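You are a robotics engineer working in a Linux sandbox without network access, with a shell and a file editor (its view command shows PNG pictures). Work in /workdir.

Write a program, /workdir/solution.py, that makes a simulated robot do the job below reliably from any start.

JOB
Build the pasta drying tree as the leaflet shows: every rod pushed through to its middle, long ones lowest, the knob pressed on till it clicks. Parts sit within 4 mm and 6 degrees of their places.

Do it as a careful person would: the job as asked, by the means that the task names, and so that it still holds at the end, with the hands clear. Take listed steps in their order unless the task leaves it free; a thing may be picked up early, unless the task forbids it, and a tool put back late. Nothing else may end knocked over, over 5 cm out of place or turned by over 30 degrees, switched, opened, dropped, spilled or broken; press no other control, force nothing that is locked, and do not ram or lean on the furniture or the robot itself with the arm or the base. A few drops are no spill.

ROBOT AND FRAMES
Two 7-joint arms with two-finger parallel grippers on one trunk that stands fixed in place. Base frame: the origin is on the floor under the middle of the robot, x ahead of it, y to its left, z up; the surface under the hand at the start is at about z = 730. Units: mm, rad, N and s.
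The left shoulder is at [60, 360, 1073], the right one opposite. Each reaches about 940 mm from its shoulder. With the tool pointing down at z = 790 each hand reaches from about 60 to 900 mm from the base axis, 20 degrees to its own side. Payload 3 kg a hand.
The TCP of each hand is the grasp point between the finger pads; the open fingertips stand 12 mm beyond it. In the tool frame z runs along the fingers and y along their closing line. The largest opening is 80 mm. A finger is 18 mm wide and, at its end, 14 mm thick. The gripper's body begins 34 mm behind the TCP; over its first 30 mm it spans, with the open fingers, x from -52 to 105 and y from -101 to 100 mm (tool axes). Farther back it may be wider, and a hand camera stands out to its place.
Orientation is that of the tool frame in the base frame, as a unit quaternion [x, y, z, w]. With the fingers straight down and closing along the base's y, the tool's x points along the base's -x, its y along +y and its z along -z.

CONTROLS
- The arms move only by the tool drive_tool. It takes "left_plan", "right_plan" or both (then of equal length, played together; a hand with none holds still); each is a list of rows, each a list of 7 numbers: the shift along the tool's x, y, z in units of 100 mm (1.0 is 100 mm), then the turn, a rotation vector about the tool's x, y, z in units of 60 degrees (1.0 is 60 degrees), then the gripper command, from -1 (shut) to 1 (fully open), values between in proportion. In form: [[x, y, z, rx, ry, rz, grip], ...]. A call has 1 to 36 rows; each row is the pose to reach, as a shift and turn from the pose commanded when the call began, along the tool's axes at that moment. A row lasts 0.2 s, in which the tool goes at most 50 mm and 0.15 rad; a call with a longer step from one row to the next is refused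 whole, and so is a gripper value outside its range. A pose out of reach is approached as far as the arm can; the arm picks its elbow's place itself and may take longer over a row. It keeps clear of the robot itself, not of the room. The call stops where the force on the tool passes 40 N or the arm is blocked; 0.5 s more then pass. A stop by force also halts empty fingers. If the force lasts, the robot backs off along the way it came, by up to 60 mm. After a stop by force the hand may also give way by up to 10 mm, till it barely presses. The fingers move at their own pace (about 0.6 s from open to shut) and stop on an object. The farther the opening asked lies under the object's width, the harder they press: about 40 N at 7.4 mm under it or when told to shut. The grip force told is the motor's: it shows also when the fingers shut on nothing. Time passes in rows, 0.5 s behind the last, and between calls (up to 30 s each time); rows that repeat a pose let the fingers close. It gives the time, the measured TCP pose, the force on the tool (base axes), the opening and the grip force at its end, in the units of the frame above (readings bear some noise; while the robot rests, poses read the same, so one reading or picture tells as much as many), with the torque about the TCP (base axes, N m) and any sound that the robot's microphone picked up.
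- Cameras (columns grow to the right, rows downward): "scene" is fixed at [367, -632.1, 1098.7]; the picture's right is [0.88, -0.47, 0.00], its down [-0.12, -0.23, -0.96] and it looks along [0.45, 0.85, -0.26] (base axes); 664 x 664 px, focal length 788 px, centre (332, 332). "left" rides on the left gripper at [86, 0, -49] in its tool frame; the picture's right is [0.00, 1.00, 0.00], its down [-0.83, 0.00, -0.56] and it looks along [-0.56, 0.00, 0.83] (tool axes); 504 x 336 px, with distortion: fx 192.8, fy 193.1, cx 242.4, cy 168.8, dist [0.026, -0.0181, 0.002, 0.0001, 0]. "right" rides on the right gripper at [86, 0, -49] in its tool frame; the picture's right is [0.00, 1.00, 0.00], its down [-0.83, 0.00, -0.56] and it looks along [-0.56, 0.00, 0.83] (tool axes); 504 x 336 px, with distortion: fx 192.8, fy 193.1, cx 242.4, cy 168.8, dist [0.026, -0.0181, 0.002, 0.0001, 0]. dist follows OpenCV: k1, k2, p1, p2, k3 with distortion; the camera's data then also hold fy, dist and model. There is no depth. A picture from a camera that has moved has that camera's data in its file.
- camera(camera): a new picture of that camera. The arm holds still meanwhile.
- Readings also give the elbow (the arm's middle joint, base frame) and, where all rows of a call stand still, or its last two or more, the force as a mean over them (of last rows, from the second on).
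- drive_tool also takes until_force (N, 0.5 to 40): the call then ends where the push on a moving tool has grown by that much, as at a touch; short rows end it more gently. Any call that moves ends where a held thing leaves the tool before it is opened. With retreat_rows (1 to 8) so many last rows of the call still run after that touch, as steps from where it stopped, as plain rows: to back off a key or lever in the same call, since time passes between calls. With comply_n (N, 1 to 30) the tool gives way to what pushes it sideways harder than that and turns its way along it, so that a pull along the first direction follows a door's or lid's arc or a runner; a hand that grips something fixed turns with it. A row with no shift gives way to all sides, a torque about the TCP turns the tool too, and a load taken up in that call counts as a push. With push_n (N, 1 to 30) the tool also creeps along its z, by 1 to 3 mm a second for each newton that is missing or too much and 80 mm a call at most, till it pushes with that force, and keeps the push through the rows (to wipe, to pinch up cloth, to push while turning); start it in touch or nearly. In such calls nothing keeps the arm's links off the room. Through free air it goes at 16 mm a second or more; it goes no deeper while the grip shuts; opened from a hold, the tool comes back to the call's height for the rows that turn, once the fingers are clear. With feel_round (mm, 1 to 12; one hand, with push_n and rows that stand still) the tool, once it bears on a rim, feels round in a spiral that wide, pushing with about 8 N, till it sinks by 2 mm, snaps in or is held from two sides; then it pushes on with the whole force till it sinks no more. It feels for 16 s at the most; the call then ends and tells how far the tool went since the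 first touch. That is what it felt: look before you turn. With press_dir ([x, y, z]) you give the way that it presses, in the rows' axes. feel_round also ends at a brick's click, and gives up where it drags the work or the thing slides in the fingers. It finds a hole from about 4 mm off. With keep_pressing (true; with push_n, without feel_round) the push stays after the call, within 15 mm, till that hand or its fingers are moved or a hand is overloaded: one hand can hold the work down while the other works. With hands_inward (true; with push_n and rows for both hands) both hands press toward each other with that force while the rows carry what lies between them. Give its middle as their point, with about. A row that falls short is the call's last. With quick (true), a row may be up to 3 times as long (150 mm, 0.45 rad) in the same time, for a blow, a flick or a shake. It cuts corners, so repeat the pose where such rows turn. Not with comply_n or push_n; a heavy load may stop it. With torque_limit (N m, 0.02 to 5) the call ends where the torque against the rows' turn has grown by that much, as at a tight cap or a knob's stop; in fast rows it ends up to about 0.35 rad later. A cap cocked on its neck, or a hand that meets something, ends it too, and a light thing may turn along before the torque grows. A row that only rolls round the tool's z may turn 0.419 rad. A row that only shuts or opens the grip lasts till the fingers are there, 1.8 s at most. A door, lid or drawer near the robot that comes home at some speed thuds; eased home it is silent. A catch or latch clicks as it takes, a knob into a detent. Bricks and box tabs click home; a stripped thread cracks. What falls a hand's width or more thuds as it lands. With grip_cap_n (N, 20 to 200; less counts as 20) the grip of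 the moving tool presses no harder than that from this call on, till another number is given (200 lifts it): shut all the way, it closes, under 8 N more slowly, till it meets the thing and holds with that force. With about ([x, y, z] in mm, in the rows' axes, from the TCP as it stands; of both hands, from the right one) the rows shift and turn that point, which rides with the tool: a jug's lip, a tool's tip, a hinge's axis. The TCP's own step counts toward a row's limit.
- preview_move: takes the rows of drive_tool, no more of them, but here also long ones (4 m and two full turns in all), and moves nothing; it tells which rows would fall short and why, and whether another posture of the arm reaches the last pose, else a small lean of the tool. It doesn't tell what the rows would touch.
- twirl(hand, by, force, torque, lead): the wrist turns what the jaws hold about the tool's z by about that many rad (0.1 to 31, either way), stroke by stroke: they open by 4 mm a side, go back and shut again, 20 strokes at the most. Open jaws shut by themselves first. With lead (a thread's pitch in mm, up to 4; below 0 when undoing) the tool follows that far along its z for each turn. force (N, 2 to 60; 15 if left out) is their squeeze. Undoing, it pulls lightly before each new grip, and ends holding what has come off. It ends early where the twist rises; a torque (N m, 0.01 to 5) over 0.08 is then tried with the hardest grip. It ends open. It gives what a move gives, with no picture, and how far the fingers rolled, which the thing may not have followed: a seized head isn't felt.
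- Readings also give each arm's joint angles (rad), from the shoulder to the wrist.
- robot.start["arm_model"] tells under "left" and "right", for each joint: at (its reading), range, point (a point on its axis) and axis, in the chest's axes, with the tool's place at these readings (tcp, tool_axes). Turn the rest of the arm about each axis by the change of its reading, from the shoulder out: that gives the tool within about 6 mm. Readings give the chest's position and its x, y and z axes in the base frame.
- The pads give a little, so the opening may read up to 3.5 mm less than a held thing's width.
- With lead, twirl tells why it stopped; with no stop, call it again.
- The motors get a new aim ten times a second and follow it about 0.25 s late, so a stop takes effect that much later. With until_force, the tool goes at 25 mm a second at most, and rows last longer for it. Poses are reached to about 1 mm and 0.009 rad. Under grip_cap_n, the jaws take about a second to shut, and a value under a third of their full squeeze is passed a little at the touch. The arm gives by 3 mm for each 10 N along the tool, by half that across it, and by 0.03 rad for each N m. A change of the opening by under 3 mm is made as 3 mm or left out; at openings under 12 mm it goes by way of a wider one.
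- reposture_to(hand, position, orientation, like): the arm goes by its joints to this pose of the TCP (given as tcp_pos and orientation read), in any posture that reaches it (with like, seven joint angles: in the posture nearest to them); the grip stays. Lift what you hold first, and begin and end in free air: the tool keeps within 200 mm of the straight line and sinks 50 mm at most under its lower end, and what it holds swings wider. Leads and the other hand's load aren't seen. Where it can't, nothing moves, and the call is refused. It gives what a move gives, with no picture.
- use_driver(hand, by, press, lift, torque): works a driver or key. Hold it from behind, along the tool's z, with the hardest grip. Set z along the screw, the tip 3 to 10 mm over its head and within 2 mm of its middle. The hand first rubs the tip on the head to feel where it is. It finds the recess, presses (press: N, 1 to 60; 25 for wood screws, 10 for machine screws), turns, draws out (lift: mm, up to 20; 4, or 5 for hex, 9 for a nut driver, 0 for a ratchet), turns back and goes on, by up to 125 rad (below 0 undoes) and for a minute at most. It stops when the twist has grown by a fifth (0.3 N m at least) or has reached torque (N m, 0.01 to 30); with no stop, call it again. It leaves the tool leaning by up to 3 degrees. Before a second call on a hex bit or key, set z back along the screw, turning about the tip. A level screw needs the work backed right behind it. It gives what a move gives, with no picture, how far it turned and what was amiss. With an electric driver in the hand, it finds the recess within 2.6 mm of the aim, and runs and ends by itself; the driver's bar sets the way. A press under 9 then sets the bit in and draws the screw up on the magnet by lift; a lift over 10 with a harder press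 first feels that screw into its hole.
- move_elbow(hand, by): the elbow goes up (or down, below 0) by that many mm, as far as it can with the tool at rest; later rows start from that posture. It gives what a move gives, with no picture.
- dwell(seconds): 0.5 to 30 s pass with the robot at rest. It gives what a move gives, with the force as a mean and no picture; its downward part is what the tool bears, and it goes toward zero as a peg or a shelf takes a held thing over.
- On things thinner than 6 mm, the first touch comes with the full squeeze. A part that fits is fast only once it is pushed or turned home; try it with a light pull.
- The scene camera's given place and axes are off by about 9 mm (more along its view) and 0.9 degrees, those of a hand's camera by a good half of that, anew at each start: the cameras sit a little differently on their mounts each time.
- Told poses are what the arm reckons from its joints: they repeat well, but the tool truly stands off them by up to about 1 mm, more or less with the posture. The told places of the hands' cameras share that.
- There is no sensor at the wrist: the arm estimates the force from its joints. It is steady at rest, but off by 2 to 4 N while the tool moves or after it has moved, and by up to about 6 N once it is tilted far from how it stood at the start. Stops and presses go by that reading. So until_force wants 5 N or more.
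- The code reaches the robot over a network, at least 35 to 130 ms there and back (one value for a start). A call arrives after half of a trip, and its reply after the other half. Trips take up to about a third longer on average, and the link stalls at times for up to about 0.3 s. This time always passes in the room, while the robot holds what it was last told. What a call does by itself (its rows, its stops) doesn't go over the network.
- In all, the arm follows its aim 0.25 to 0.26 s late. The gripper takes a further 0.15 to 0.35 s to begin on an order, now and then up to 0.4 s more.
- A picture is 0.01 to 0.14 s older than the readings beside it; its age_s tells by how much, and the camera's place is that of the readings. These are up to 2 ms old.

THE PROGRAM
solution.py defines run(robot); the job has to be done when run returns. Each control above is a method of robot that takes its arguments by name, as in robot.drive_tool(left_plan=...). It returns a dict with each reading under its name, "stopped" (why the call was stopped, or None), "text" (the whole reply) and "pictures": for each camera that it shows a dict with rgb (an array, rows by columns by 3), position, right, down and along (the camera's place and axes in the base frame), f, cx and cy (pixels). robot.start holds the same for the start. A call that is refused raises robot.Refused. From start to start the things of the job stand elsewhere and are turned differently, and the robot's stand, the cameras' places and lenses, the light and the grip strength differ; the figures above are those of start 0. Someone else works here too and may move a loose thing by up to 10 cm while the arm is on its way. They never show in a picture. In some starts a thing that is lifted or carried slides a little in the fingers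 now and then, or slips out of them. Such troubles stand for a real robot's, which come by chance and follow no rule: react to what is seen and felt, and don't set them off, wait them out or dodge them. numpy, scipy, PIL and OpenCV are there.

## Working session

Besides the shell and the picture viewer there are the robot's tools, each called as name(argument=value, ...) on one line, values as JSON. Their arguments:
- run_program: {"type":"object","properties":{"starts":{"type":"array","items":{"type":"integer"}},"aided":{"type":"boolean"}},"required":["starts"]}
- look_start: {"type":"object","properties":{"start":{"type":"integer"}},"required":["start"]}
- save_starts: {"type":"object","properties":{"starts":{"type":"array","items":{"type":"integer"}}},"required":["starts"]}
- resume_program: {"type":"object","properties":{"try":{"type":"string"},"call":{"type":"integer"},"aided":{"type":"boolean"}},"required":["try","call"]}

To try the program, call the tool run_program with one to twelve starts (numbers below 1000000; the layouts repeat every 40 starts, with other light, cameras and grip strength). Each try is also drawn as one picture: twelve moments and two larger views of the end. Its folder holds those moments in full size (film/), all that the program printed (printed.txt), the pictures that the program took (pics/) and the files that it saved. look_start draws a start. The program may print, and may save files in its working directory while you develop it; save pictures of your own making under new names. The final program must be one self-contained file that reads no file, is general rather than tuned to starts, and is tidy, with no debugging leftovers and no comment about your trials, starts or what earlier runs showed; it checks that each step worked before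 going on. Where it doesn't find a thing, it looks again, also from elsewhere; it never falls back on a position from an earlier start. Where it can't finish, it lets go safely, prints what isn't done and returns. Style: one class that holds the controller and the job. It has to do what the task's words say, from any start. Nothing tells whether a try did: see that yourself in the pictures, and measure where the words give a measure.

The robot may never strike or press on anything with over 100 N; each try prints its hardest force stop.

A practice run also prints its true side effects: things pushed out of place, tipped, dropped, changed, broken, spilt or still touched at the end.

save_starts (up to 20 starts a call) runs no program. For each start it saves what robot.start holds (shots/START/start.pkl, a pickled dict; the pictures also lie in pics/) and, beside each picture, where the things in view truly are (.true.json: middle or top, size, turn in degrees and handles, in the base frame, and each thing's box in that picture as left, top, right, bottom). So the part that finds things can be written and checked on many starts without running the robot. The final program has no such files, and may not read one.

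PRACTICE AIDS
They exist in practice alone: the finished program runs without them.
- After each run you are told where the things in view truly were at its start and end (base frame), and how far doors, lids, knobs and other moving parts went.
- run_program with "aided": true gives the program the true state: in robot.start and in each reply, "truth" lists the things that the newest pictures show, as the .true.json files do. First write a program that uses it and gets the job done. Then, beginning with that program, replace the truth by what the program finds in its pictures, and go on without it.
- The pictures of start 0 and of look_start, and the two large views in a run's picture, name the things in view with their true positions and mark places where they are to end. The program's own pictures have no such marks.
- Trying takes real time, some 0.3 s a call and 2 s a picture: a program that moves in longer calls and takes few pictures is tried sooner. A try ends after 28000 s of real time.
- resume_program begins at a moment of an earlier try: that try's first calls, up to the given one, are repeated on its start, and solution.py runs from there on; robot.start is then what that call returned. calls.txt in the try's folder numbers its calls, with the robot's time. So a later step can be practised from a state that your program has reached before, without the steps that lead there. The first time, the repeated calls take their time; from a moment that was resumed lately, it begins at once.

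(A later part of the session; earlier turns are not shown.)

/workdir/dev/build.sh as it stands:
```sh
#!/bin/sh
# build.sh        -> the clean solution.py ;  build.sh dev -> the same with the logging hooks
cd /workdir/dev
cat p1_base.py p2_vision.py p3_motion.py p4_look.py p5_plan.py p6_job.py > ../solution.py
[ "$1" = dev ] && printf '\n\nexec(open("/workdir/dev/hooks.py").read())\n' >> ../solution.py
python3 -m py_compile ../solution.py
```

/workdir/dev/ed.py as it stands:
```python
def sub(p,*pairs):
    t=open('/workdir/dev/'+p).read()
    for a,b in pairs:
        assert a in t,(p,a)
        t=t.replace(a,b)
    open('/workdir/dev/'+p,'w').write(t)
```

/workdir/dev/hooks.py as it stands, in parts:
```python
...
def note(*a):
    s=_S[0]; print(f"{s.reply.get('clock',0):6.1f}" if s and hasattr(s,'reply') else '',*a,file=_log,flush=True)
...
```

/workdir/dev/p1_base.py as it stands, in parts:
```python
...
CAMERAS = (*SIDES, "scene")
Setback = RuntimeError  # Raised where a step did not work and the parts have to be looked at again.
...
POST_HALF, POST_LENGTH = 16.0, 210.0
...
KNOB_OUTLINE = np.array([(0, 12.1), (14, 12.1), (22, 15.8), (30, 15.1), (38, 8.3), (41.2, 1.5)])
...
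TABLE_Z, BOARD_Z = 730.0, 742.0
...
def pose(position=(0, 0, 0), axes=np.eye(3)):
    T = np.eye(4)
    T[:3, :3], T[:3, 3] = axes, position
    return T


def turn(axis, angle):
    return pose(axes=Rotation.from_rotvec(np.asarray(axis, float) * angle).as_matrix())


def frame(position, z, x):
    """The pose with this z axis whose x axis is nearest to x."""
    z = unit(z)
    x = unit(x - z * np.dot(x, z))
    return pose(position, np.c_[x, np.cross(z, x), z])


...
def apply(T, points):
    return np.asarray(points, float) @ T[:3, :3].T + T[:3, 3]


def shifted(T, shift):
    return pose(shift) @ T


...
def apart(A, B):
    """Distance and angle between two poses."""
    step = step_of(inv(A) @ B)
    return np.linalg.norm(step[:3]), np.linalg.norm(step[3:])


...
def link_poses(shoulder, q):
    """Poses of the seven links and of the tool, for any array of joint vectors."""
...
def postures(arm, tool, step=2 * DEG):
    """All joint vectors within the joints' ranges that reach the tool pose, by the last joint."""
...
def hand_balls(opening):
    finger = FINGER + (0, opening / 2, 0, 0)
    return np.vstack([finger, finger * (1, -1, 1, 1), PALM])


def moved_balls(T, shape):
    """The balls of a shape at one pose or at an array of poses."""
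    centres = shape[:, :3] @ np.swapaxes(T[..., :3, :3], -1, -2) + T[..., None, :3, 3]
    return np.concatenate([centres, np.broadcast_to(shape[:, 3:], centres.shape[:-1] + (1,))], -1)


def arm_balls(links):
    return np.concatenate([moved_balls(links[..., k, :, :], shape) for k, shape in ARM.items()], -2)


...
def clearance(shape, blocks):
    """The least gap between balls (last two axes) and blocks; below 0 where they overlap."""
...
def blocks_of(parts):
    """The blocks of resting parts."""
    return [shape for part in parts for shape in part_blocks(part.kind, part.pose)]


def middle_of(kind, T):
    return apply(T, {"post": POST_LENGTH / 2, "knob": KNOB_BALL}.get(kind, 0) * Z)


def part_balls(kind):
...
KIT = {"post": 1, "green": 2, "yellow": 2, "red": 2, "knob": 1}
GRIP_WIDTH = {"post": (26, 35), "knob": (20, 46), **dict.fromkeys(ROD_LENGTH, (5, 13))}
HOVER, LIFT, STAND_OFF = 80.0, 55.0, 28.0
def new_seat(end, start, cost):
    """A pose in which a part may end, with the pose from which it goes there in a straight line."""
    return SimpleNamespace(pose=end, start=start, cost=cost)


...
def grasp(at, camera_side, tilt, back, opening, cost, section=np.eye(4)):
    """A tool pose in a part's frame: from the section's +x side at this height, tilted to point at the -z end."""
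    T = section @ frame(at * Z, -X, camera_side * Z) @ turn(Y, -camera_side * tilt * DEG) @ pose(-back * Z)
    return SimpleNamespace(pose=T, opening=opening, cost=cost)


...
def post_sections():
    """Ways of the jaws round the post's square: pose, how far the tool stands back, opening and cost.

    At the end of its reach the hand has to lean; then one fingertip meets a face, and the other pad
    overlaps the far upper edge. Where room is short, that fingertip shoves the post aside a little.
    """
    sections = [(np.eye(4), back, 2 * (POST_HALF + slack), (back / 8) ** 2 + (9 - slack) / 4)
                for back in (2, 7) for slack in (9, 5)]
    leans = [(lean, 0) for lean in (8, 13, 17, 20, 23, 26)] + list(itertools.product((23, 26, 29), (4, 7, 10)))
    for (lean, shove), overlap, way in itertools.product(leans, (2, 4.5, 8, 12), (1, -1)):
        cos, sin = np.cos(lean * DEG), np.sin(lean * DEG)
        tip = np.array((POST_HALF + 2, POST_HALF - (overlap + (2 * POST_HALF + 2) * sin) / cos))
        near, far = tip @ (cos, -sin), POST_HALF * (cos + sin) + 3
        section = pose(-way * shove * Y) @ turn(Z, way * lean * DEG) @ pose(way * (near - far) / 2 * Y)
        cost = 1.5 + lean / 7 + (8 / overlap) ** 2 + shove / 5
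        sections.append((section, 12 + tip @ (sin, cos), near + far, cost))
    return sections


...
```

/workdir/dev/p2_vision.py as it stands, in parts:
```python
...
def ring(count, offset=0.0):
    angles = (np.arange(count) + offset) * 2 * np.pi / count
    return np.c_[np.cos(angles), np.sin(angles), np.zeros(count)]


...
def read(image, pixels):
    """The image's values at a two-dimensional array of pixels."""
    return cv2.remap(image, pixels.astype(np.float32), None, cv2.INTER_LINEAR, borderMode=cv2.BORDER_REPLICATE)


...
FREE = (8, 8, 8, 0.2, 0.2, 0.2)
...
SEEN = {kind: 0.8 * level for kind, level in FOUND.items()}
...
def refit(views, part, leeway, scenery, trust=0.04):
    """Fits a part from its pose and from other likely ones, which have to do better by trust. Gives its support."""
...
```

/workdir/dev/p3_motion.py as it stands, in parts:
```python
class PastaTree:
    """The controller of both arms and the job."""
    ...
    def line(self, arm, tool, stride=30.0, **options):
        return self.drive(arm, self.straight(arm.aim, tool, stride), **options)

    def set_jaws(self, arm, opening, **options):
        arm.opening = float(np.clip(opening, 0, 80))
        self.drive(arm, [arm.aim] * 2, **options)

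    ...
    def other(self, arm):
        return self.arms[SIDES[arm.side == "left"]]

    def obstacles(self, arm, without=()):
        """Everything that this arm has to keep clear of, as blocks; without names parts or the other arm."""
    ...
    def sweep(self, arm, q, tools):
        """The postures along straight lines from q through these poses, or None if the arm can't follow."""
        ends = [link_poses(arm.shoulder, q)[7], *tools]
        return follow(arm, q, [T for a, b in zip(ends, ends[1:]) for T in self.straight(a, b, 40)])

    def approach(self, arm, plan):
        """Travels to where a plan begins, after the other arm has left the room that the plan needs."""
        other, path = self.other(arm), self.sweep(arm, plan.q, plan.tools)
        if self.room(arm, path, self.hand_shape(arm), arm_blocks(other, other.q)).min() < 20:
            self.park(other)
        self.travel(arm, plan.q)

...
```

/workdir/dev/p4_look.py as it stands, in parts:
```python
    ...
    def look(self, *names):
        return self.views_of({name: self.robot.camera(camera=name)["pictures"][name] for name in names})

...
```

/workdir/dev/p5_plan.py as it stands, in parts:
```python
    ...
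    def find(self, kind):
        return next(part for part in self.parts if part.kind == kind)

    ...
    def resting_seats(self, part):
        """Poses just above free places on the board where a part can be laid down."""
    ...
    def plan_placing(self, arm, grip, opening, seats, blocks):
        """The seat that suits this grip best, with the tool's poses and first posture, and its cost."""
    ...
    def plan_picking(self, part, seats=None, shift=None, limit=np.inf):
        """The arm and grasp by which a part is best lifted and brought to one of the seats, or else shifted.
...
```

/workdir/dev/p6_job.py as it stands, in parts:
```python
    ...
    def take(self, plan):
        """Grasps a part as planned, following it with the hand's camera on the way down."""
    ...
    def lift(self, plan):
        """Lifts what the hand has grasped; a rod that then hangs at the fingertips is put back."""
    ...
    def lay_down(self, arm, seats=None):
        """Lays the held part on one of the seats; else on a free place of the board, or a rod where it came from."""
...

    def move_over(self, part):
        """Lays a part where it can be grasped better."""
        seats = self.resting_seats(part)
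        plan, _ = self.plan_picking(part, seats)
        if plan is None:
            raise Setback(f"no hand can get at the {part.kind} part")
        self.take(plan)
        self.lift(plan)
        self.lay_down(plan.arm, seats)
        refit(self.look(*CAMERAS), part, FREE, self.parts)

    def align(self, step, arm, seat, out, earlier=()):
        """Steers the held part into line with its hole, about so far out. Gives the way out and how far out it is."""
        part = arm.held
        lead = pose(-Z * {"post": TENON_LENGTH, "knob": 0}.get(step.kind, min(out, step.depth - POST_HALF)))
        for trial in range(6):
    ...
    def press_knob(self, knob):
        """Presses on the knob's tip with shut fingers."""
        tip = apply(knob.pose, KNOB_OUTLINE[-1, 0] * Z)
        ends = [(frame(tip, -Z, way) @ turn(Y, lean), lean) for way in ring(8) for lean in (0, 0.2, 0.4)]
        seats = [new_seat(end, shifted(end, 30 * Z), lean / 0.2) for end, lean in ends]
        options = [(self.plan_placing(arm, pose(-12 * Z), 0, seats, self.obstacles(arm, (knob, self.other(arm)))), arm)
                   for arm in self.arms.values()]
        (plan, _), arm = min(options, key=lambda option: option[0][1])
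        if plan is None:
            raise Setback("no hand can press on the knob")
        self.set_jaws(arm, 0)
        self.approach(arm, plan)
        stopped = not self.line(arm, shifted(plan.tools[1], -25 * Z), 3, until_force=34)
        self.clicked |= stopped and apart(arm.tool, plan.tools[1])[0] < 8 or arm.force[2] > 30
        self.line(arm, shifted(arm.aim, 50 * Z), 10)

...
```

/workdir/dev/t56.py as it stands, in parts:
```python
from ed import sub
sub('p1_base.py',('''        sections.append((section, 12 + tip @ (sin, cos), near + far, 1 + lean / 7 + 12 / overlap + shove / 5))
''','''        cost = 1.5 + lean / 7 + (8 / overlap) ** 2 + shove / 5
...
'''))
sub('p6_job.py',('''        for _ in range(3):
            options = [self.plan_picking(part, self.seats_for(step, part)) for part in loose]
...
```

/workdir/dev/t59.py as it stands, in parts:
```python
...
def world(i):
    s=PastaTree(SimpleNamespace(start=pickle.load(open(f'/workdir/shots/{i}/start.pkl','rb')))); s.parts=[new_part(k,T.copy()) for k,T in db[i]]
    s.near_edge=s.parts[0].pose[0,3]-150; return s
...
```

```bash
cd /workdir/dev; cat > t60.py <<'E'
from ed import sub
sub('p1_base.py',('itertools.product(leans, (2, 4.5, 8, 12), (1, -1))','itertools.product(leans, (3.3, 4.5, 8, 12), (1, -1))'),
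('"post": (26, 35)','"post": (26, 38)'))
E
PYTHONPATH=. python3 t60.py; cat > t61.py <<'E'
from t59 import *
s=world(0); post=s.find('post'); T0=post.pose; m=middle_of('post',T0); print(m)
things=blocks_of(p for p in s.parts if p is not post)
for y in eval(sys.argv[1]):
  for x in range(916,941,3):
    post.pose=shifted(T0,(x-m[0],y-m[1],0)); p,c=s.plan_picking(post,s.resting_seats(post))
    gap=clearance(moved_balls(post.pose,part_balls('post')),things)
    if p is None: print(y,x,f'gap{gap:.0f} none'); continue
    G=p.grasp.pose; print(y,x,f"gap{gap:.0f} at{G[2,3]:.0f} lean{np.degrees(np.arcsin(p.tools[1][2,1])):.0f} op{p.grasp.opening:.1f} gc{p.grasp.cost:.1f} c{c:.1f}",p.tools[1][:3,3],flush=True)
E
(OMP_NUM_THREADS=1 python3 t61.py "(276,360)" > v/a.txt & OMP_NUM_THREADS=1 python3 t61.py "(400,440)" > v/b.txt; wait); cat v/a.txt v/b.txt
```

```text
[934.65 270.12 746.32]
276 916 gap-7 at40 lean-17 op39.9 gc9.3 c22.3 [911.19 340.91 764.38]
276 919 gap-4 none
276 922 gap-1 none
276 925 gap2 none
276 928 gap5 at18 lean-26 op42.4 gc17.0 c30.5 [930.64 363.18 761.99]
276 931 gap8 at40 lean-29 op44.4 gc13.0 c26.2 [934.21 341.18 759.46]
276 934 gap11 at40 lean-29 op44.4 gc12.4 c25.7 [934.21 341.08 759.45]
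276 937 gap14 at40 lean-29 op44.4 gc11.8 c25.5 [934.21 340.97 759.44]
276 940 gap17 none
360 916 gap-2 none
360 919 gap1 none
360 922 gap4 none
360 925 gap7 at84 lean-26 op43.0 gc10.7 c24.7 [930.26 381.23 760.92]
360 928 gap10 at84 lean-29 op44.4 gc11.2 c22.6 [932.78 381.21 759.55]
360 931 gap13 at84 lean-29 op44.4 gc10.6 c22.2 [932.78 381.1  759.54]
360 934 gap16 at84 lean-29 op44.4 gc10.0 c21.5 [932.78 381.   759.53]
360 937 gap19 at84 lean-29 op43.7 gc12.7 c25.4 [935.49 380.99 760.74]
360 940 gap22 none
[934.65 270.12 746.32]
400 916 gap0 none
400 919 gap3 none
400 922 gap6 at84 lean-26 op42.4 gc13.4 c26.3 [926.99 421.22 762.13]
400 925 gap9 at84 lean-29 op44.4 gc11.2 c23.1 [929.78 421.21 759.55]
400 928 gap12 at84 lean-29 op44.4 gc10.6 c22.1 [929.78 421.1  759.54]
400 931 gap15 at84 lean-29 op44.4 gc10.0 c21.4 [929.78 421.   759.53]
400 934 gap18 at106 lean-29 op44.4 gc9.7 c22.2 [933.57 399.01 759.58]
400 937 gap21 none
400 940 gap24 none
440 916 gap3 none
440 919 gap6 none
440 922 gap9 at106 lean-29 op43.7 gc13.7 c24.9 [927.27 439.22 760.81]
440 925 gap12 at130 lean-29 op44.4 gc11.3 c22.8 [931.42 415.24 759.65]
440 928 gap15 at130 lean-29 op44.4 gc10.7 c22.1 [931.42 415.13 759.64]
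440 931 gap18 at130 lean-29 op44.4 gc10.1 c21.7 [931.42 415.03 759.63]
440 934 gap21 at155 lean-29 op43.7 gc13.7 c25.5 [935.02 390.04 760.89]
440 937 gap24 none
440 940 gap27 none
```

```bash
cd /workdir/dev; cat > t62.py <<'E'
from ed import sub
sub('p6_job.py',('''        plan, _ = self.plan_picking(part, seats)
        if plan is None:
            raise Setback(f"no hand can get at the {part.kind} part")
        self.take(plan)
        self.lift(plan)
        self.lay_down(plan.arm, seats)
        refit(self.look(*CAMERAS), part, FREE, self.parts)
''','''        plan, _ = self.plan_picking(part, seats)
        if plan is not None:
            self.take(plan)
            self.lift(plan)
            self.lay_down(plan.arm, seats)
        elif part.kind == "post" and abs(part.pose[2, 2]) < 0.2:
            self.drag(part)
        else:
            raise Setback(f"no hand can get at the {part.kind} part")
        if refit(self.look(*CAMERAS), part, FREE, self.parts) < SEEN[part.kind]:
            raise Setback(f"the {part.kind} part is not where it was put")
'''),('''    def move_over(self, part):
''','''    def set_fingertips(self, part, point, leans):
        """Takes a hand with shut fingers to 30 mm over a point of a part. Gives the arm and its pose at the touch."""
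        ends = [(frame(point, -Z, way) @ turn(Y, lean), lean) for way in ring(12) for lean in leans]
        seats = [new_seat(end, shifted(end, 30 * Z), lean / 0.2) for end, lean in ends]
        options = [(self.plan_placing(arm, pose(-12 * Z), 0, seats, self.obstacles(arm, (part, self.other(arm)))), arm)
                   for arm in self.arms.values()]
        (plan, _), arm = min(options, key=lambda option: option[0][1])
        if plan is None:
            raise Setback(f"no hand can get at the {part.kind} part")
        self.set_jaws(arm, 0)
        self.approach(arm, plan)
        return arm, plan.tools[1]

    def drag(self, post):
        """Draws the lying post towards a shoulder by its top, as far as that leaves room for a finger beside it."""
        top = middle_of("post", post.pose) + POST_HALF * Z
        things = blocks_of(part for part in self.parts if part is not post)[int(top[2] > BOARD_Z + 26):]
        shape = moved_balls(post.pose, part_balls("post"))
        shifts = np.array([(x, y, 0, 0) for x in range(-70, 21) for y in range(-120, 121, 10)])
        gaps = clearance(shape + np.linspace(0 * shifts, shifts, 5)[..., None, :], things)
        shifts = shifts[(gaps.min(0) > min(gaps[0, 0], 3) - 1) & (gaps[-1] > self.random.uniform(11, 14)), :3]
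        if not len(shifts):
            raise Setback("there is no room to draw the post to")
        reaches = cdist(top + shifts, [arm.shoulder for arm in self.arms.values()]).min(1)
        arm, touch = self.set_fingertips(post, top, (0.3, 0.5, 0.7, 0.9))
        self.line(arm, shifted(touch, 4 * Z), 6, until_force=6)
        self.line(arm, shifted(arm.aim, shifts[reaches.argmin()]), 3, push_n=6, press_dir=(-touch[2, :3]).tolist())
        arm.aim = arm.tool
        self.line(arm, shifted(arm.aim, LIFT * Z), 10)
        post.pose = shifted(post.pose, shifts[reaches.argmin()])

    def move_over(self, part):
'''),('''        tip = apply(knob.pose, KNOB_OUTLINE[-1, 0] * Z)
        ends = [(frame(tip, -Z, way) @ turn(Y, lean), lean) for way in ring(8) for lean in (0, 0.2, 0.4)]
        seats = [new_seat(end, shifted(end, 30 * Z), lean / 0.2) for end, lean in ends]
        options = [(self.plan_placing(arm, pose(-12 * Z), 0, seats, self.obstacles(arm, (knob, self.other(arm)))), arm)
                   for arm in self.arms.values()]
        (plan, _), arm = min(options, key=lambda option: option[0][1])
        if plan is None:
            raise Setback("no hand can press on the knob")
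        self.set_jaws(arm, 0)
        self.approach(arm, plan)
        stopped = not self.line(arm, shifted(plan.tools[1], -25 * Z), 3, until_force=34)
        self.clicked |= stopped and apart(arm.tool, plan.tools[1])[0] < 8 or arm.force[2] > 30
''','''        arm, touch = self.set_fingertips(knob, apply(knob.pose, KNOB_OUTLINE[-1, 0] * Z), (0, 0.2, 0.4))
        stopped = not self.line(arm, shifted(touch, -25 * Z), 3, until_force=34)
        self.clicked |= stopped and apart(arm.tool, touch)[0] < 8 or arm.force[2] > 30
'''))
E
PYTHONPATH=. python3 t62.py; grep -n "^def refit" -A32 p2_vision.py; cat > t63.py <<'E'
from t59 import *
s=world(0); post=s.find('post'); T0=post.pose; m=middle_of('post',T0)
s.set_jaws=lambda *a:None
def ap(arm,plan): arm.aim=arm.tool=plan.tools[0]; print(' lean',np.degrees(np.arccos(-plan.tools[1][2,2])).round(),plan.tools[1][:3,2],plan.tools[1][:3,1],s.sweep(arm,plan.q,plan.tools[1:2])[-1])
s.approach=ap; s.line=lambda *a,**k:None
for x,y in ((959,276),(957,257),(965,278),(947,242),(945,343),(960,200),(968,350),(920,276)):
    post.pose=shifted(T0,(x-m[0],y-m[1],0)); t=time.time()
    try: s.drag(post); print(x,y,'->',middle_of('post',post.pose),round(time.time()-t,1))
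    except Setback as e: print(x,y,e)
E
python3 t63.py
```

```text
543:def refit(views, part, leeway, scenery, trust=0.04):
544-    """Fits a part from its pose and from other likely ones, which have to do better by trust. Gives its support."""
545-    results = []
546-    for k, part.pose in enumerate([part.pose, *other_poses(views, part)]):
547-        fit(views, [part], [loosened(part, leeway)], scenery)
548-        score = support(views, part, scenery)[0]
549-        results.append((score * credit(views, part) + trust * (k == 0), (score, part.pose)))
550-    score, part.pose = best_of(results)
551-    return score
959 276 no hand can get at the post part
957 257 no hand can get at the post part
965 278 no hand can get at the post part
 lean 40.0 [ 0.64  0.   -0.76] [ 0. -1.  0.] [-0.19  1.48  0.13  0.68  0.05  0.29  2.88]
947 242 -> [929.   362.   746.32] 0.2
 lean 40.0 [ 0.64  0.   -0.76] [ 0. -1.  0.] [-0.03  1.39  0.01  0.86  0.02  0.19  3.09]
945 343 -> [929.   403.   746.32] 0.2
960 200 no hand can get at the post part
968 350 no hand can get at the post part
 lean 29.0 [ 0.48  0.   -0.88] [ 0. -1.  0.] [-0.13  1.3   0.05  0.92  0.04  0.42  2.99]
920 276 -> [930.   386.   746.32] 0.2
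```

```bash
cd /workdir/dev; cat > t64.py <<'E'
from t59 import *
s=world(0); post=s.find('post'); arm=s.arms['left']; blocks=s.obstacles(arm,(post,s.arms['right']))
for y in (257,320):
 for lean in (0.5,0.6,0.7,0.8,0.9,1.0,1.1):
  row=[]
  for az in (-20,0,180):
    best=None
    for x in range(930,965):
        T=frame((x,y,762),-Z,(np.cos(az*DEG),np.sin(az*DEG),0)); T=T@turn(Y,lean if az!=180 else -lean)@pose(-12*Z)
        q=postures(arm,T)
        if len(q):
            g=clearance(arm_balls(link_poses(arm.shoulder,q)),blocks)
            best=(x,round(float(q[:,3].max()),2),int(g.max()),int(clearance(moved_balls(T,hand_balls(0)),blocks)))
    row.append(best)
  print(y,lean,row)
E
python3 t64.py
```

```text
257 0.5 [(935, 0.54, 89, 23), (936, 0.57, 83, 27), (936, 0.57, 83, -6)]
257 0.6 [(944, 0.57, 69, 27), (946, 0.54, 62, 27), (946, 0.54, 62, -17)]
257 0.7 [(951, 0.56, 47, 26), (953, 0.51, 40, 26), (953, 0.51, 40, -12)]
257 0.8 [(955, 0.56, 24, 22), (956, 0.56, 20, 22), (956, 0.56, 20, -11)]
257 0.9 [(956, 0.57, 0, 14), (957, 0.54, -5, 14), (957, 0.54, -5, -23)]
257 1.0 [(954, 0.56, -15, 7), (955, 0.5, -34, 7), (955, 0.5, -34, -26)]
257 1.1 [(952, 0.59, -24, 0), (948, 0.62, -19, 0), (948, 0.62, -19, -34)]
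320 0.5 [(939, 0.5, 87, 27), (942, 0.54, 84, 27), (942, 0.54, 84, 23)]
320 0.6 [(948, 0.54, 67, 27), (951, 0.57, 66, 27), (951, 0.57, 66, 12)]
320 0.7 [(955, 0.51, 45, 26), (958, 0.54, 45, 26), (958, 0.54, 45, 0)]
320 0.8 [(958, 0.57, 23, 22), (962, 0.48, 20, 22), (962, 0.48, 20, -11)]
320 0.9 [(959, 0.48, 11, 14), (962, 0.52, 0, 14), (962, 0.52, 0, -23)]
320 1.0 [(961, 0.56, -4, 7), (959, 0.52, -18, 7), (959, 0.52, -18, -26)]
320 1.1 [(960, 0.53, 2, 0), (952, 0.57, -26, 0), (952, 0.57, -26, -34)]
```

```bash
cd /workdir/dev; python3 - <<'E'
import re
src=open('p6_job.py').read()
a=src.index('    def set_fingertips'); b=src.index('    def move_over')
src=src[:a]+'''    def set_fingertips(self, part, points, leans):
        """Takes shut fingers to 30 mm over one of these points of a part. Gives the arm and its pose at the touch."""
        ends = [(frame(point, -Z, way) @ turn(Y, lean), lean) for point in points for way in ring(24) for lean in leans]
        seats = [new_seat(end, shifted(end, 30 * Z), lean / 0.2) for end, lean in ends]
        options = [(self.plan_placing(arm, pose(-12 * Z), 0, seats, self.obstacles(arm, (part, self.other(arm)))), arm)
                   for arm in self.arms.values()]
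        (plan, _), arm = min(options, key=lambda option: option[0][1])
        if plan is None:
            raise Setback(f"no hand can get at the {part.kind} part")
        self.set_jaws(arm, 0)
        self.approach(arm, plan)
        return arm, plan.tools[1]

    def drag(self, post):
        """Draws the lying post towards a shoulder by its top, as far as that leaves room for a finger beside it."""
        points = apply(post.pose, np.outer(range(30, 190, 30), Z)) + POST_HALF * Z - 2 * X
        things = blocks_of(part for part in self.parts if part is not post)[int(points[0, 2] > BOARD_Z + 26):]
        shape = moved_balls(post.pose, part_balls("post"))
        shifts = np.array([(x, y, 0, 0) for x in range(-70, 21) for y in range(-120, 121, 10)])
        gaps = clearance(shape + np.linspace(0 * shifts, shifts, 5)[..., None, :], things)
        shifts = shifts[(gaps.min(0) > min(gaps[0, 0], 3) - 1) & (gaps[-1] > self.random.uniform(11, 14)), :3]
        if not len(shifts):
            raise Setback("there is no room to draw the post to")
        arm, touch = self.set_fingertips(post, points, (0.3, 0.5, 0.7, 0.8))
        shift = shifts[np.linalg.norm(touch[:3, 3] + shifts - arm.shoulder, axis=1).argmin()]
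        self.line(arm, shifted(touch, 6 * Z), 6, until_force=6)
        self.line(arm, shifted(arm.aim, shift), 3, push_n=4, press_dir=(-touch[2, :3]).tolist())
        arm.aim = arm.tool
        self.line(arm, shifted(arm.aim, LIFT * Z), 10)
        post.pose = shifted(post.pose, shift)

'''+src[b:]
src=src.replace("apply(knob.pose, KNOB_OUTLINE[-1, 0] * Z), (0, 0.2, 0.4))","apply(knob.pose, [KNOB_OUTLINE[-1, 0] * Z]), (0, 0.2, 0.4))")
open('p6_job.py','w').write(src)
E
sed -i "s/print(' lean',/print(' at',plan.tools[1][:3,3],'lean',/" t63.py; python3 t63.py; cat > extra.py <<'E'
def _fin(s,plan):
    PastaTree.lift0(s,plan)
    note('LIFTED',plan.arm.width); print('lifted',plan.arm.width,plan.grasp.cost)
    raise SystemError
PastaTree.lift0=PastaTree.lift; PastaTree.lift=_fin
def _truth(s):
    r=s.robot.camera(camera='scene'); return [(t['centre'],t.get('tilt')) for t in r['truth'] if 'post' in t['name']]
_line=PastaTree.line
def _l(s,arm,tool,*a,**k):
    r=_line(s,arm,tool,*a,**k)
    if sys._getframe(1).f_code.co_name=='drag': note('  dragline',tool[:3,3],'->',arm.tool[:3,3],'F',arm.force,s.reply['stopped'],_truth(s)); s.look(*CAMERAS)
    return r
PastaTree.line=_l
PastaTree.run0=PastaTree.run
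def _run(s):
    try: s.run0()
    except SystemError: pass
PastaTree.run=_run
E
./build.sh dev
```

```text
 at [945.72 350.95 770.52] lean 46.0 [ 0.72  0.   -0.7 ] [ 0. -1.  0.] [-0.02  1.47  0.02  0.77 -0.01  0.1   3.13]
959 276 -> [933.   326.   746.32] 0.8
 at [944.6  331.95 771.34] lean 40.0 [ 0.64  0.   -0.76] [ 0. -1.  0.] [-0.04  1.45  0.01  0.74  0.05  0.25  3.06]
957 257 -> [930.   357.   746.32] 0.7
 at [951.72 352.95 770.52] lean 46.0 [ 0.72  0.   -0.7 ] [ 0. -1.  0.] [-0.01  1.54  0.01  0.63 -0.01  0.17  3.13]
965 278 -> [931.   328.   746.32] 0.7
 at [934.6  316.95 771.34] lean 40.0 [ 0.64  0.   -0.76] [ 0. -1.  0.] [-0.07  1.38  0.04  0.88  0.05  0.18  3.02]
947 242 -> [930.   342.   746.32] 0.8
 at [933.67 387.97 771.4 ] lean 40.0 [ 0.64  0.   -0.76] [ 0. -1.  0.] [ 0.07  1.37 -0.06  0.9   0.06  0.17  3.17]
945 343 -> [932.   353.   746.32] 0.8
 at [946.72 274.95 770.52] lean 46.0 [ 0.72  0.   -0.7 ] [ 0. -1.  0.] [-0.22  1.55  0.29  0.64 -0.3   0.18  3.08]
960 200 -> [934.   320.   746.32] 0.7
968 350 no hand can get at the post part
 at [909.57 350.95 772.69] lean 29.0 [ 0.48  0.   -0.88] [ 0. -1.  0.] [-0.02  1.25  0.01  1.02 -0.    0.37  3.13]
920 276 -> [932.   346.   746.32] 0.8
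```

run_program(starts=[600,480,720], aided=true)

```text
start 600: the program crashed; ended at 67 s after 24 calls; force stops 0; side effects: none; picture: runs/055_start600/film.png
truly, at the start (base frame, mm): marble foot middle [757.0, 196.0, 757.0], turned -87.0 degrees; drying tree post middle [933.0, 276.0, 746.0], turned 157.0 degrees; long drying rod middle [772.0, -78.0, 759.0], turned 3.0 degrees; long drying rod middle [766.0, 42.0, 759.0], turned 3.0 degrees; medium drying rod middle [777.0, -158.0, 759.0], turned 3.0 degrees; medium drying rod middle [770.0, -38.0, 759.0], turned 3.0 degrees; short drying rod middle [768.0, 2.0, 759.0], turned 3.0 degrees; short drying rod middle [775.0, -118.0, 759.0], turned 3.0 degrees; top knob middle [692.0, 377.0, 757.0], turned 6.0 degrees; black work board middle [758.0, 186.0, 746.0], turned -87.0 degrees
truly, at the end (base frame, mm): marble foot middle [757.0, 196.0, 757.0], turned -87.0 degrees; drying tree post middle [933.0, 276.0, 746.0], turned 157.0 degrees; long drying rod middle [772.0, -78.0, 759.0], turned 3.0 degrees; long drying rod middle [766.0, 42.0, 759.0], turned 3.0 degrees; medium drying rod middle [777.0, -158.0, 759.0], turned 3.0 degrees; medium drying rod middle [770.0, -38.0, 759.0], turned 3.0 degrees; short drying rod middle [768.0, 2.0, 759.0], turned 3.0 degrees; short drying rod middle [775.0, -118.0, 759.0], turned 3.0 degrees; top knob middle [692.0, 377.0, 757.0], turned 6.0 degrees; black work board middle [758.0, 186.0, 746.0], turned -87.0 degrees; drying tree leaflet middle [1086.0, 82.0, 863.0], turned -92.0 degrees
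Traceback (most recent call last):
  File "<string>", line 52, in run
  File "<string>", line 16, in _run
  File "solution.py", line 1944, in run
    self.do(step)
    ~~~~~~~^^^^^^
  File "<string>", line 10, in g
  File "solution.py", line 1888, in do
    plan = self.fetch(step)
  File "solution.py", line 1863, in fetch
    self.move_over(loose[0])
    ~~~~~~~~~~~~~~^^^^^^^^^^
  File "solution.py", line 1708, in move_over
    self.take(plan)
    ~~~~~~~~~^^^^^^
  File "<string>", line 10, in g
  File "solution.py", line 1621, in take
    arrived = self.line(arm, goal, 10, until_force=20 if part.kind == "post" else 12)
  File "<string>", line 10, in _l
NameError: name '_line' is not defined. Did you mean: 'slice'?

start 480: the program crashed; ended at 68 s after 24 calls; force stops 0; side effects: none; picture: runs/055_start480/film.png
truly, at the start (base frame, mm): marble foot middle [757.0, 196.0, 757.0], turned -87.0 degrees; drying tree post middle [933.0, 276.0, 746.0], turned 157.0 degrees; long drying rod middle [772.0, -78.0, 759.0], turned 3.0 degrees; long drying rod middle [766.0, 42.0, 759.0], turned 3.0 degrees; medium drying rod middle [777.0, -158.0, 759.0], turned 3.0 degrees; medium drying rod middle [770.0, -38.0, 759.0], turned 3.0 degrees; short drying rod middle [768.0, 2.0, 759.0], turned 3.0 degrees; short drying rod middle [775.0, -118.0, 759.0], turned 3.0 degrees; top knob middle [692.0, 377.0, 757.0], turned 6.0 degrees
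truly, at the end (base frame, mm): marble foot middle [757.0, 196.0, 757.0], turned -87.0 degrees; drying tree post middle [933.0, 276.0, 746.0], turned 157.0 degrees; long drying rod middle [772.0, -78.0, 759.0], turned 3.0 degrees; long drying rod middle [766.0, 42.0, 759.0], turned 3.0 degrees; medium drying rod middle [777.0, -158.0, 759.0], turned 3.0 degrees; medium drying rod middle [770.0, -38.0, 759.0], turned 3.0 degrees; short drying rod middle [768.0, 2.0, 759.0], turned 3.0 degrees; short drying rod middle [775.0, -118.0, 759.0], turned 3.0 degrees; top knob middle [692.0, 377.0, 757.0], turned 6.0 degrees; black work board middle [758.0, 186.0, 746.0], turned -87.0 degrees; drying tree leaflet middle [1086.0, 82.0, 863.0], turned -92.0 degrees
Traceback (most recent call last):
  File "<string>", line 52, in run
  File "<string>", line 16, in _run
  File "solution.py", line 1944, in run
    self.do(step)
    ~~~~~~~^^^^^^
  File "<string>", line 10, in g
  File "solution.py", line 1888, in do
    plan = self.fetch(step)
  File "solution.py", line 1863, in fetch
    self.move_over(loose[0])
    ~~~~~~~~~~~~~~^^^^^^^^^^
  File "solution.py", line 1708, in move_over
    self.take(plan)
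    ~~~~~~~~~^^^^^^
  File "<string>", line 10, in g
  File "solution.py", line 1621, in take
    arrived = self.line(arm, goal, 10, until_force=20 if part.kind == "post" else 12)
  File "<string>", line 10, in _l
NameError: name '_line' is not defined. Did you mean: 'slice'?

start 720: the program crashed; ended at 72 s after 25 calls; force stops 0; side effects: none; picture: runs/055_start720/film.png
truly, at the start (base frame, mm): marble foot middle [757.0, 196.0, 757.0], turned -87.0 degrees; drying tree post middle [933.0, 276.0, 746.0], turned 157.0 degrees; long drying rod middle [772.0, -78.0, 759.0], turned 3.0 degrees; long drying rod middle [766.0, 42.0, 759.0], turned 3.0 degrees; medium drying rod middle [777.0, -158.0, 759.0], turned 3.0 degrees; medium drying rod middle [770.0, -38.0, 759.0], turned 3.0 degrees; short drying rod middle [768.0, 2.0, 759.0], turned 3.0 degrees; short drying rod middle [775.0, -118.0, 759.0], turned 3.0 degrees; top knob middle [692.0, 377.0, 757.0], turned 6.0 degrees; black work board middle [758.0, 186.0, 746.0], turned -87.0 degrees
truly, at the end (base frame, mm): marble foot middle [757.0, 196.0, 757.0], turned -87.0 degrees; drying tree post middle [933.0, 276.0, 746.0], turned 157.0 degrees; long drying rod middle [772.0, -78.0, 759.0], turned 3.0 degrees; long drying rod middle [766.0, 42.0, 759.0], turned 3.0 degrees; medium drying rod middle [777.0, -158.0, 759.0], turned 3.0 degrees; medium drying rod middle [770.0, -38.0, 759.0], turned 3.0 degrees; short drying rod middle [768.0, 2.0, 759.0], turned 3.0 degrees; short drying rod middle [775.0, -118.0, 759.0], turned 3.0 degrees; top knob middle [692.0, 377.0, 757.0], turned 6.0 degrees; black work board middle [758.0, 186.0, 746.0], turned -87.0 degrees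; drying tree leaflet middle [1086.0, 82.0, 863.0], turned -92.0 degrees
Traceback (most recent call last):
  File "<string>", line 52, in run
  File "<string>", line 16, in _run
  File "solution.py", line 1944, in run
    self.do(step)
    ~~~~~~~^^^^^^
  File "<string>", line 10, in g
  File "solution.py", line 1888, in do
    plan = self.fetch(step)
  File "solution.py", line 1863, in fetch
    self.move_over(loose[0])
    ~~~~~~~~~~~~~~^^^^^^^^^^
  File "solution.py", line 1708, in move_over
    self.take(plan)
    ~~~~~~~~~^^^^^^
  File "<string>", line 10, in g
  File "solution.py", line 1621, in take
    arrived = self.line(arm, goal, 10, until_force=20 if part.kind == "post" else 12)
  File "<string>", line 10, in _l
NameError: name '_line' is not defined. Did you mean: 'slice'?
```

```bash
cd /workdir; for d in runs/055_*; do echo == $d; tail -n +4 $d/log.txt | cut -c1-230; done
```

```text
== runs/055_start480
  27.1 plan post NONE 4s
  27.1 plan post left at18 tilt-0 cam+1 lean-27 op43 c26.5 3s at [931.5 357.2 761.2]
  67.6  refit#8 post  s=0.37 n=480 moved [-2.2  0.5  1.2] [-0.2  0.4 -0.3]
== runs/055_start600
  28.4 plan post NONE 4s
  28.4 plan post left at18 tilt-0 cam+1 lean-27 op43 c26.4 3s at [930.9 357.7 761.1]
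  66.1  refit#8 post  s=0.39 n=521 moved [-1.7  0.6  1.5] [-0.2  0.1 -0.2]
== runs/055_start720
  30.8 plan post NONE 4s
  30.8 plan post left at18 tilt-0 cam+1 lean-27 op43 c25.5 3s at [929.8 356.6 761. ]
  72.0  refit#8 post  s=0.41 n=335 moved [-0.7  0.1 -0.3] [ 0.1 -0.1 -0. ]
```

```bash
cd /workdir && cat dev/extra.py && cat dev/build.sh && wc -l dev/p*.py && ls runs | tail -8
```

```text
def _fin(s,plan):
    PastaTree.lift0(s,plan)
    note('LIFTED',plan.arm.width); print('lifted',plan.arm.width,plan.grasp.cost)
    raise SystemError
PastaTree.lift0=PastaTree.lift; PastaTree.lift=_fin
def _truth(s):
    r=s.robot.camera(camera='scene'); return [(t['centre'],t.get('tilt')) for t in r['truth'] if 'post' in t['name']]
_line=PastaTree.line
def _l(s,arm,tool,*a,**k):
    r=_line(s,arm,tool,*a,**k)
    if sys._getframe(1).f_code.co_name=='drag': note('  dragline',tool[:3,3],'->',arm.tool[:3,3],'F',arm.force,s.reply['stopped'],_truth(s)); s.look(*CAMERAS)
    return r
PastaTree.line=_l
PastaTree.run0=PastaTree.run
def _run(s):
    try: s.run0()
    except SystemError: pass
PastaTree.run=_run
#!/bin/sh
# build.sh        -> the clean solution.py ;  build.sh dev -> the same with the logging hooks
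cd /workdir/dev
cat p1_base.py p2_vision.py p3_motion.py p4_look.py p5_plan.py p6_job.py > ../solution.py
[ "$1" = dev ] && printf '\n\nexec(open("/workdir/dev/hooks.py").read())\n' >> ../solution.py
python3 -m py_compile ../solution.py
   486 dev/p1_base.py
   551 dev/p2_vision.py
   276 dev/p3_motion.py
   195 dev/p4_look.py
    91 dev/p5_plan.py
   372 dev/p6_job.py
    33 dev/probe.py
  2004 total
051_start640
051_start680
052_start440
053_start480
054_start360
055_start480
055_start600
055_start720
```

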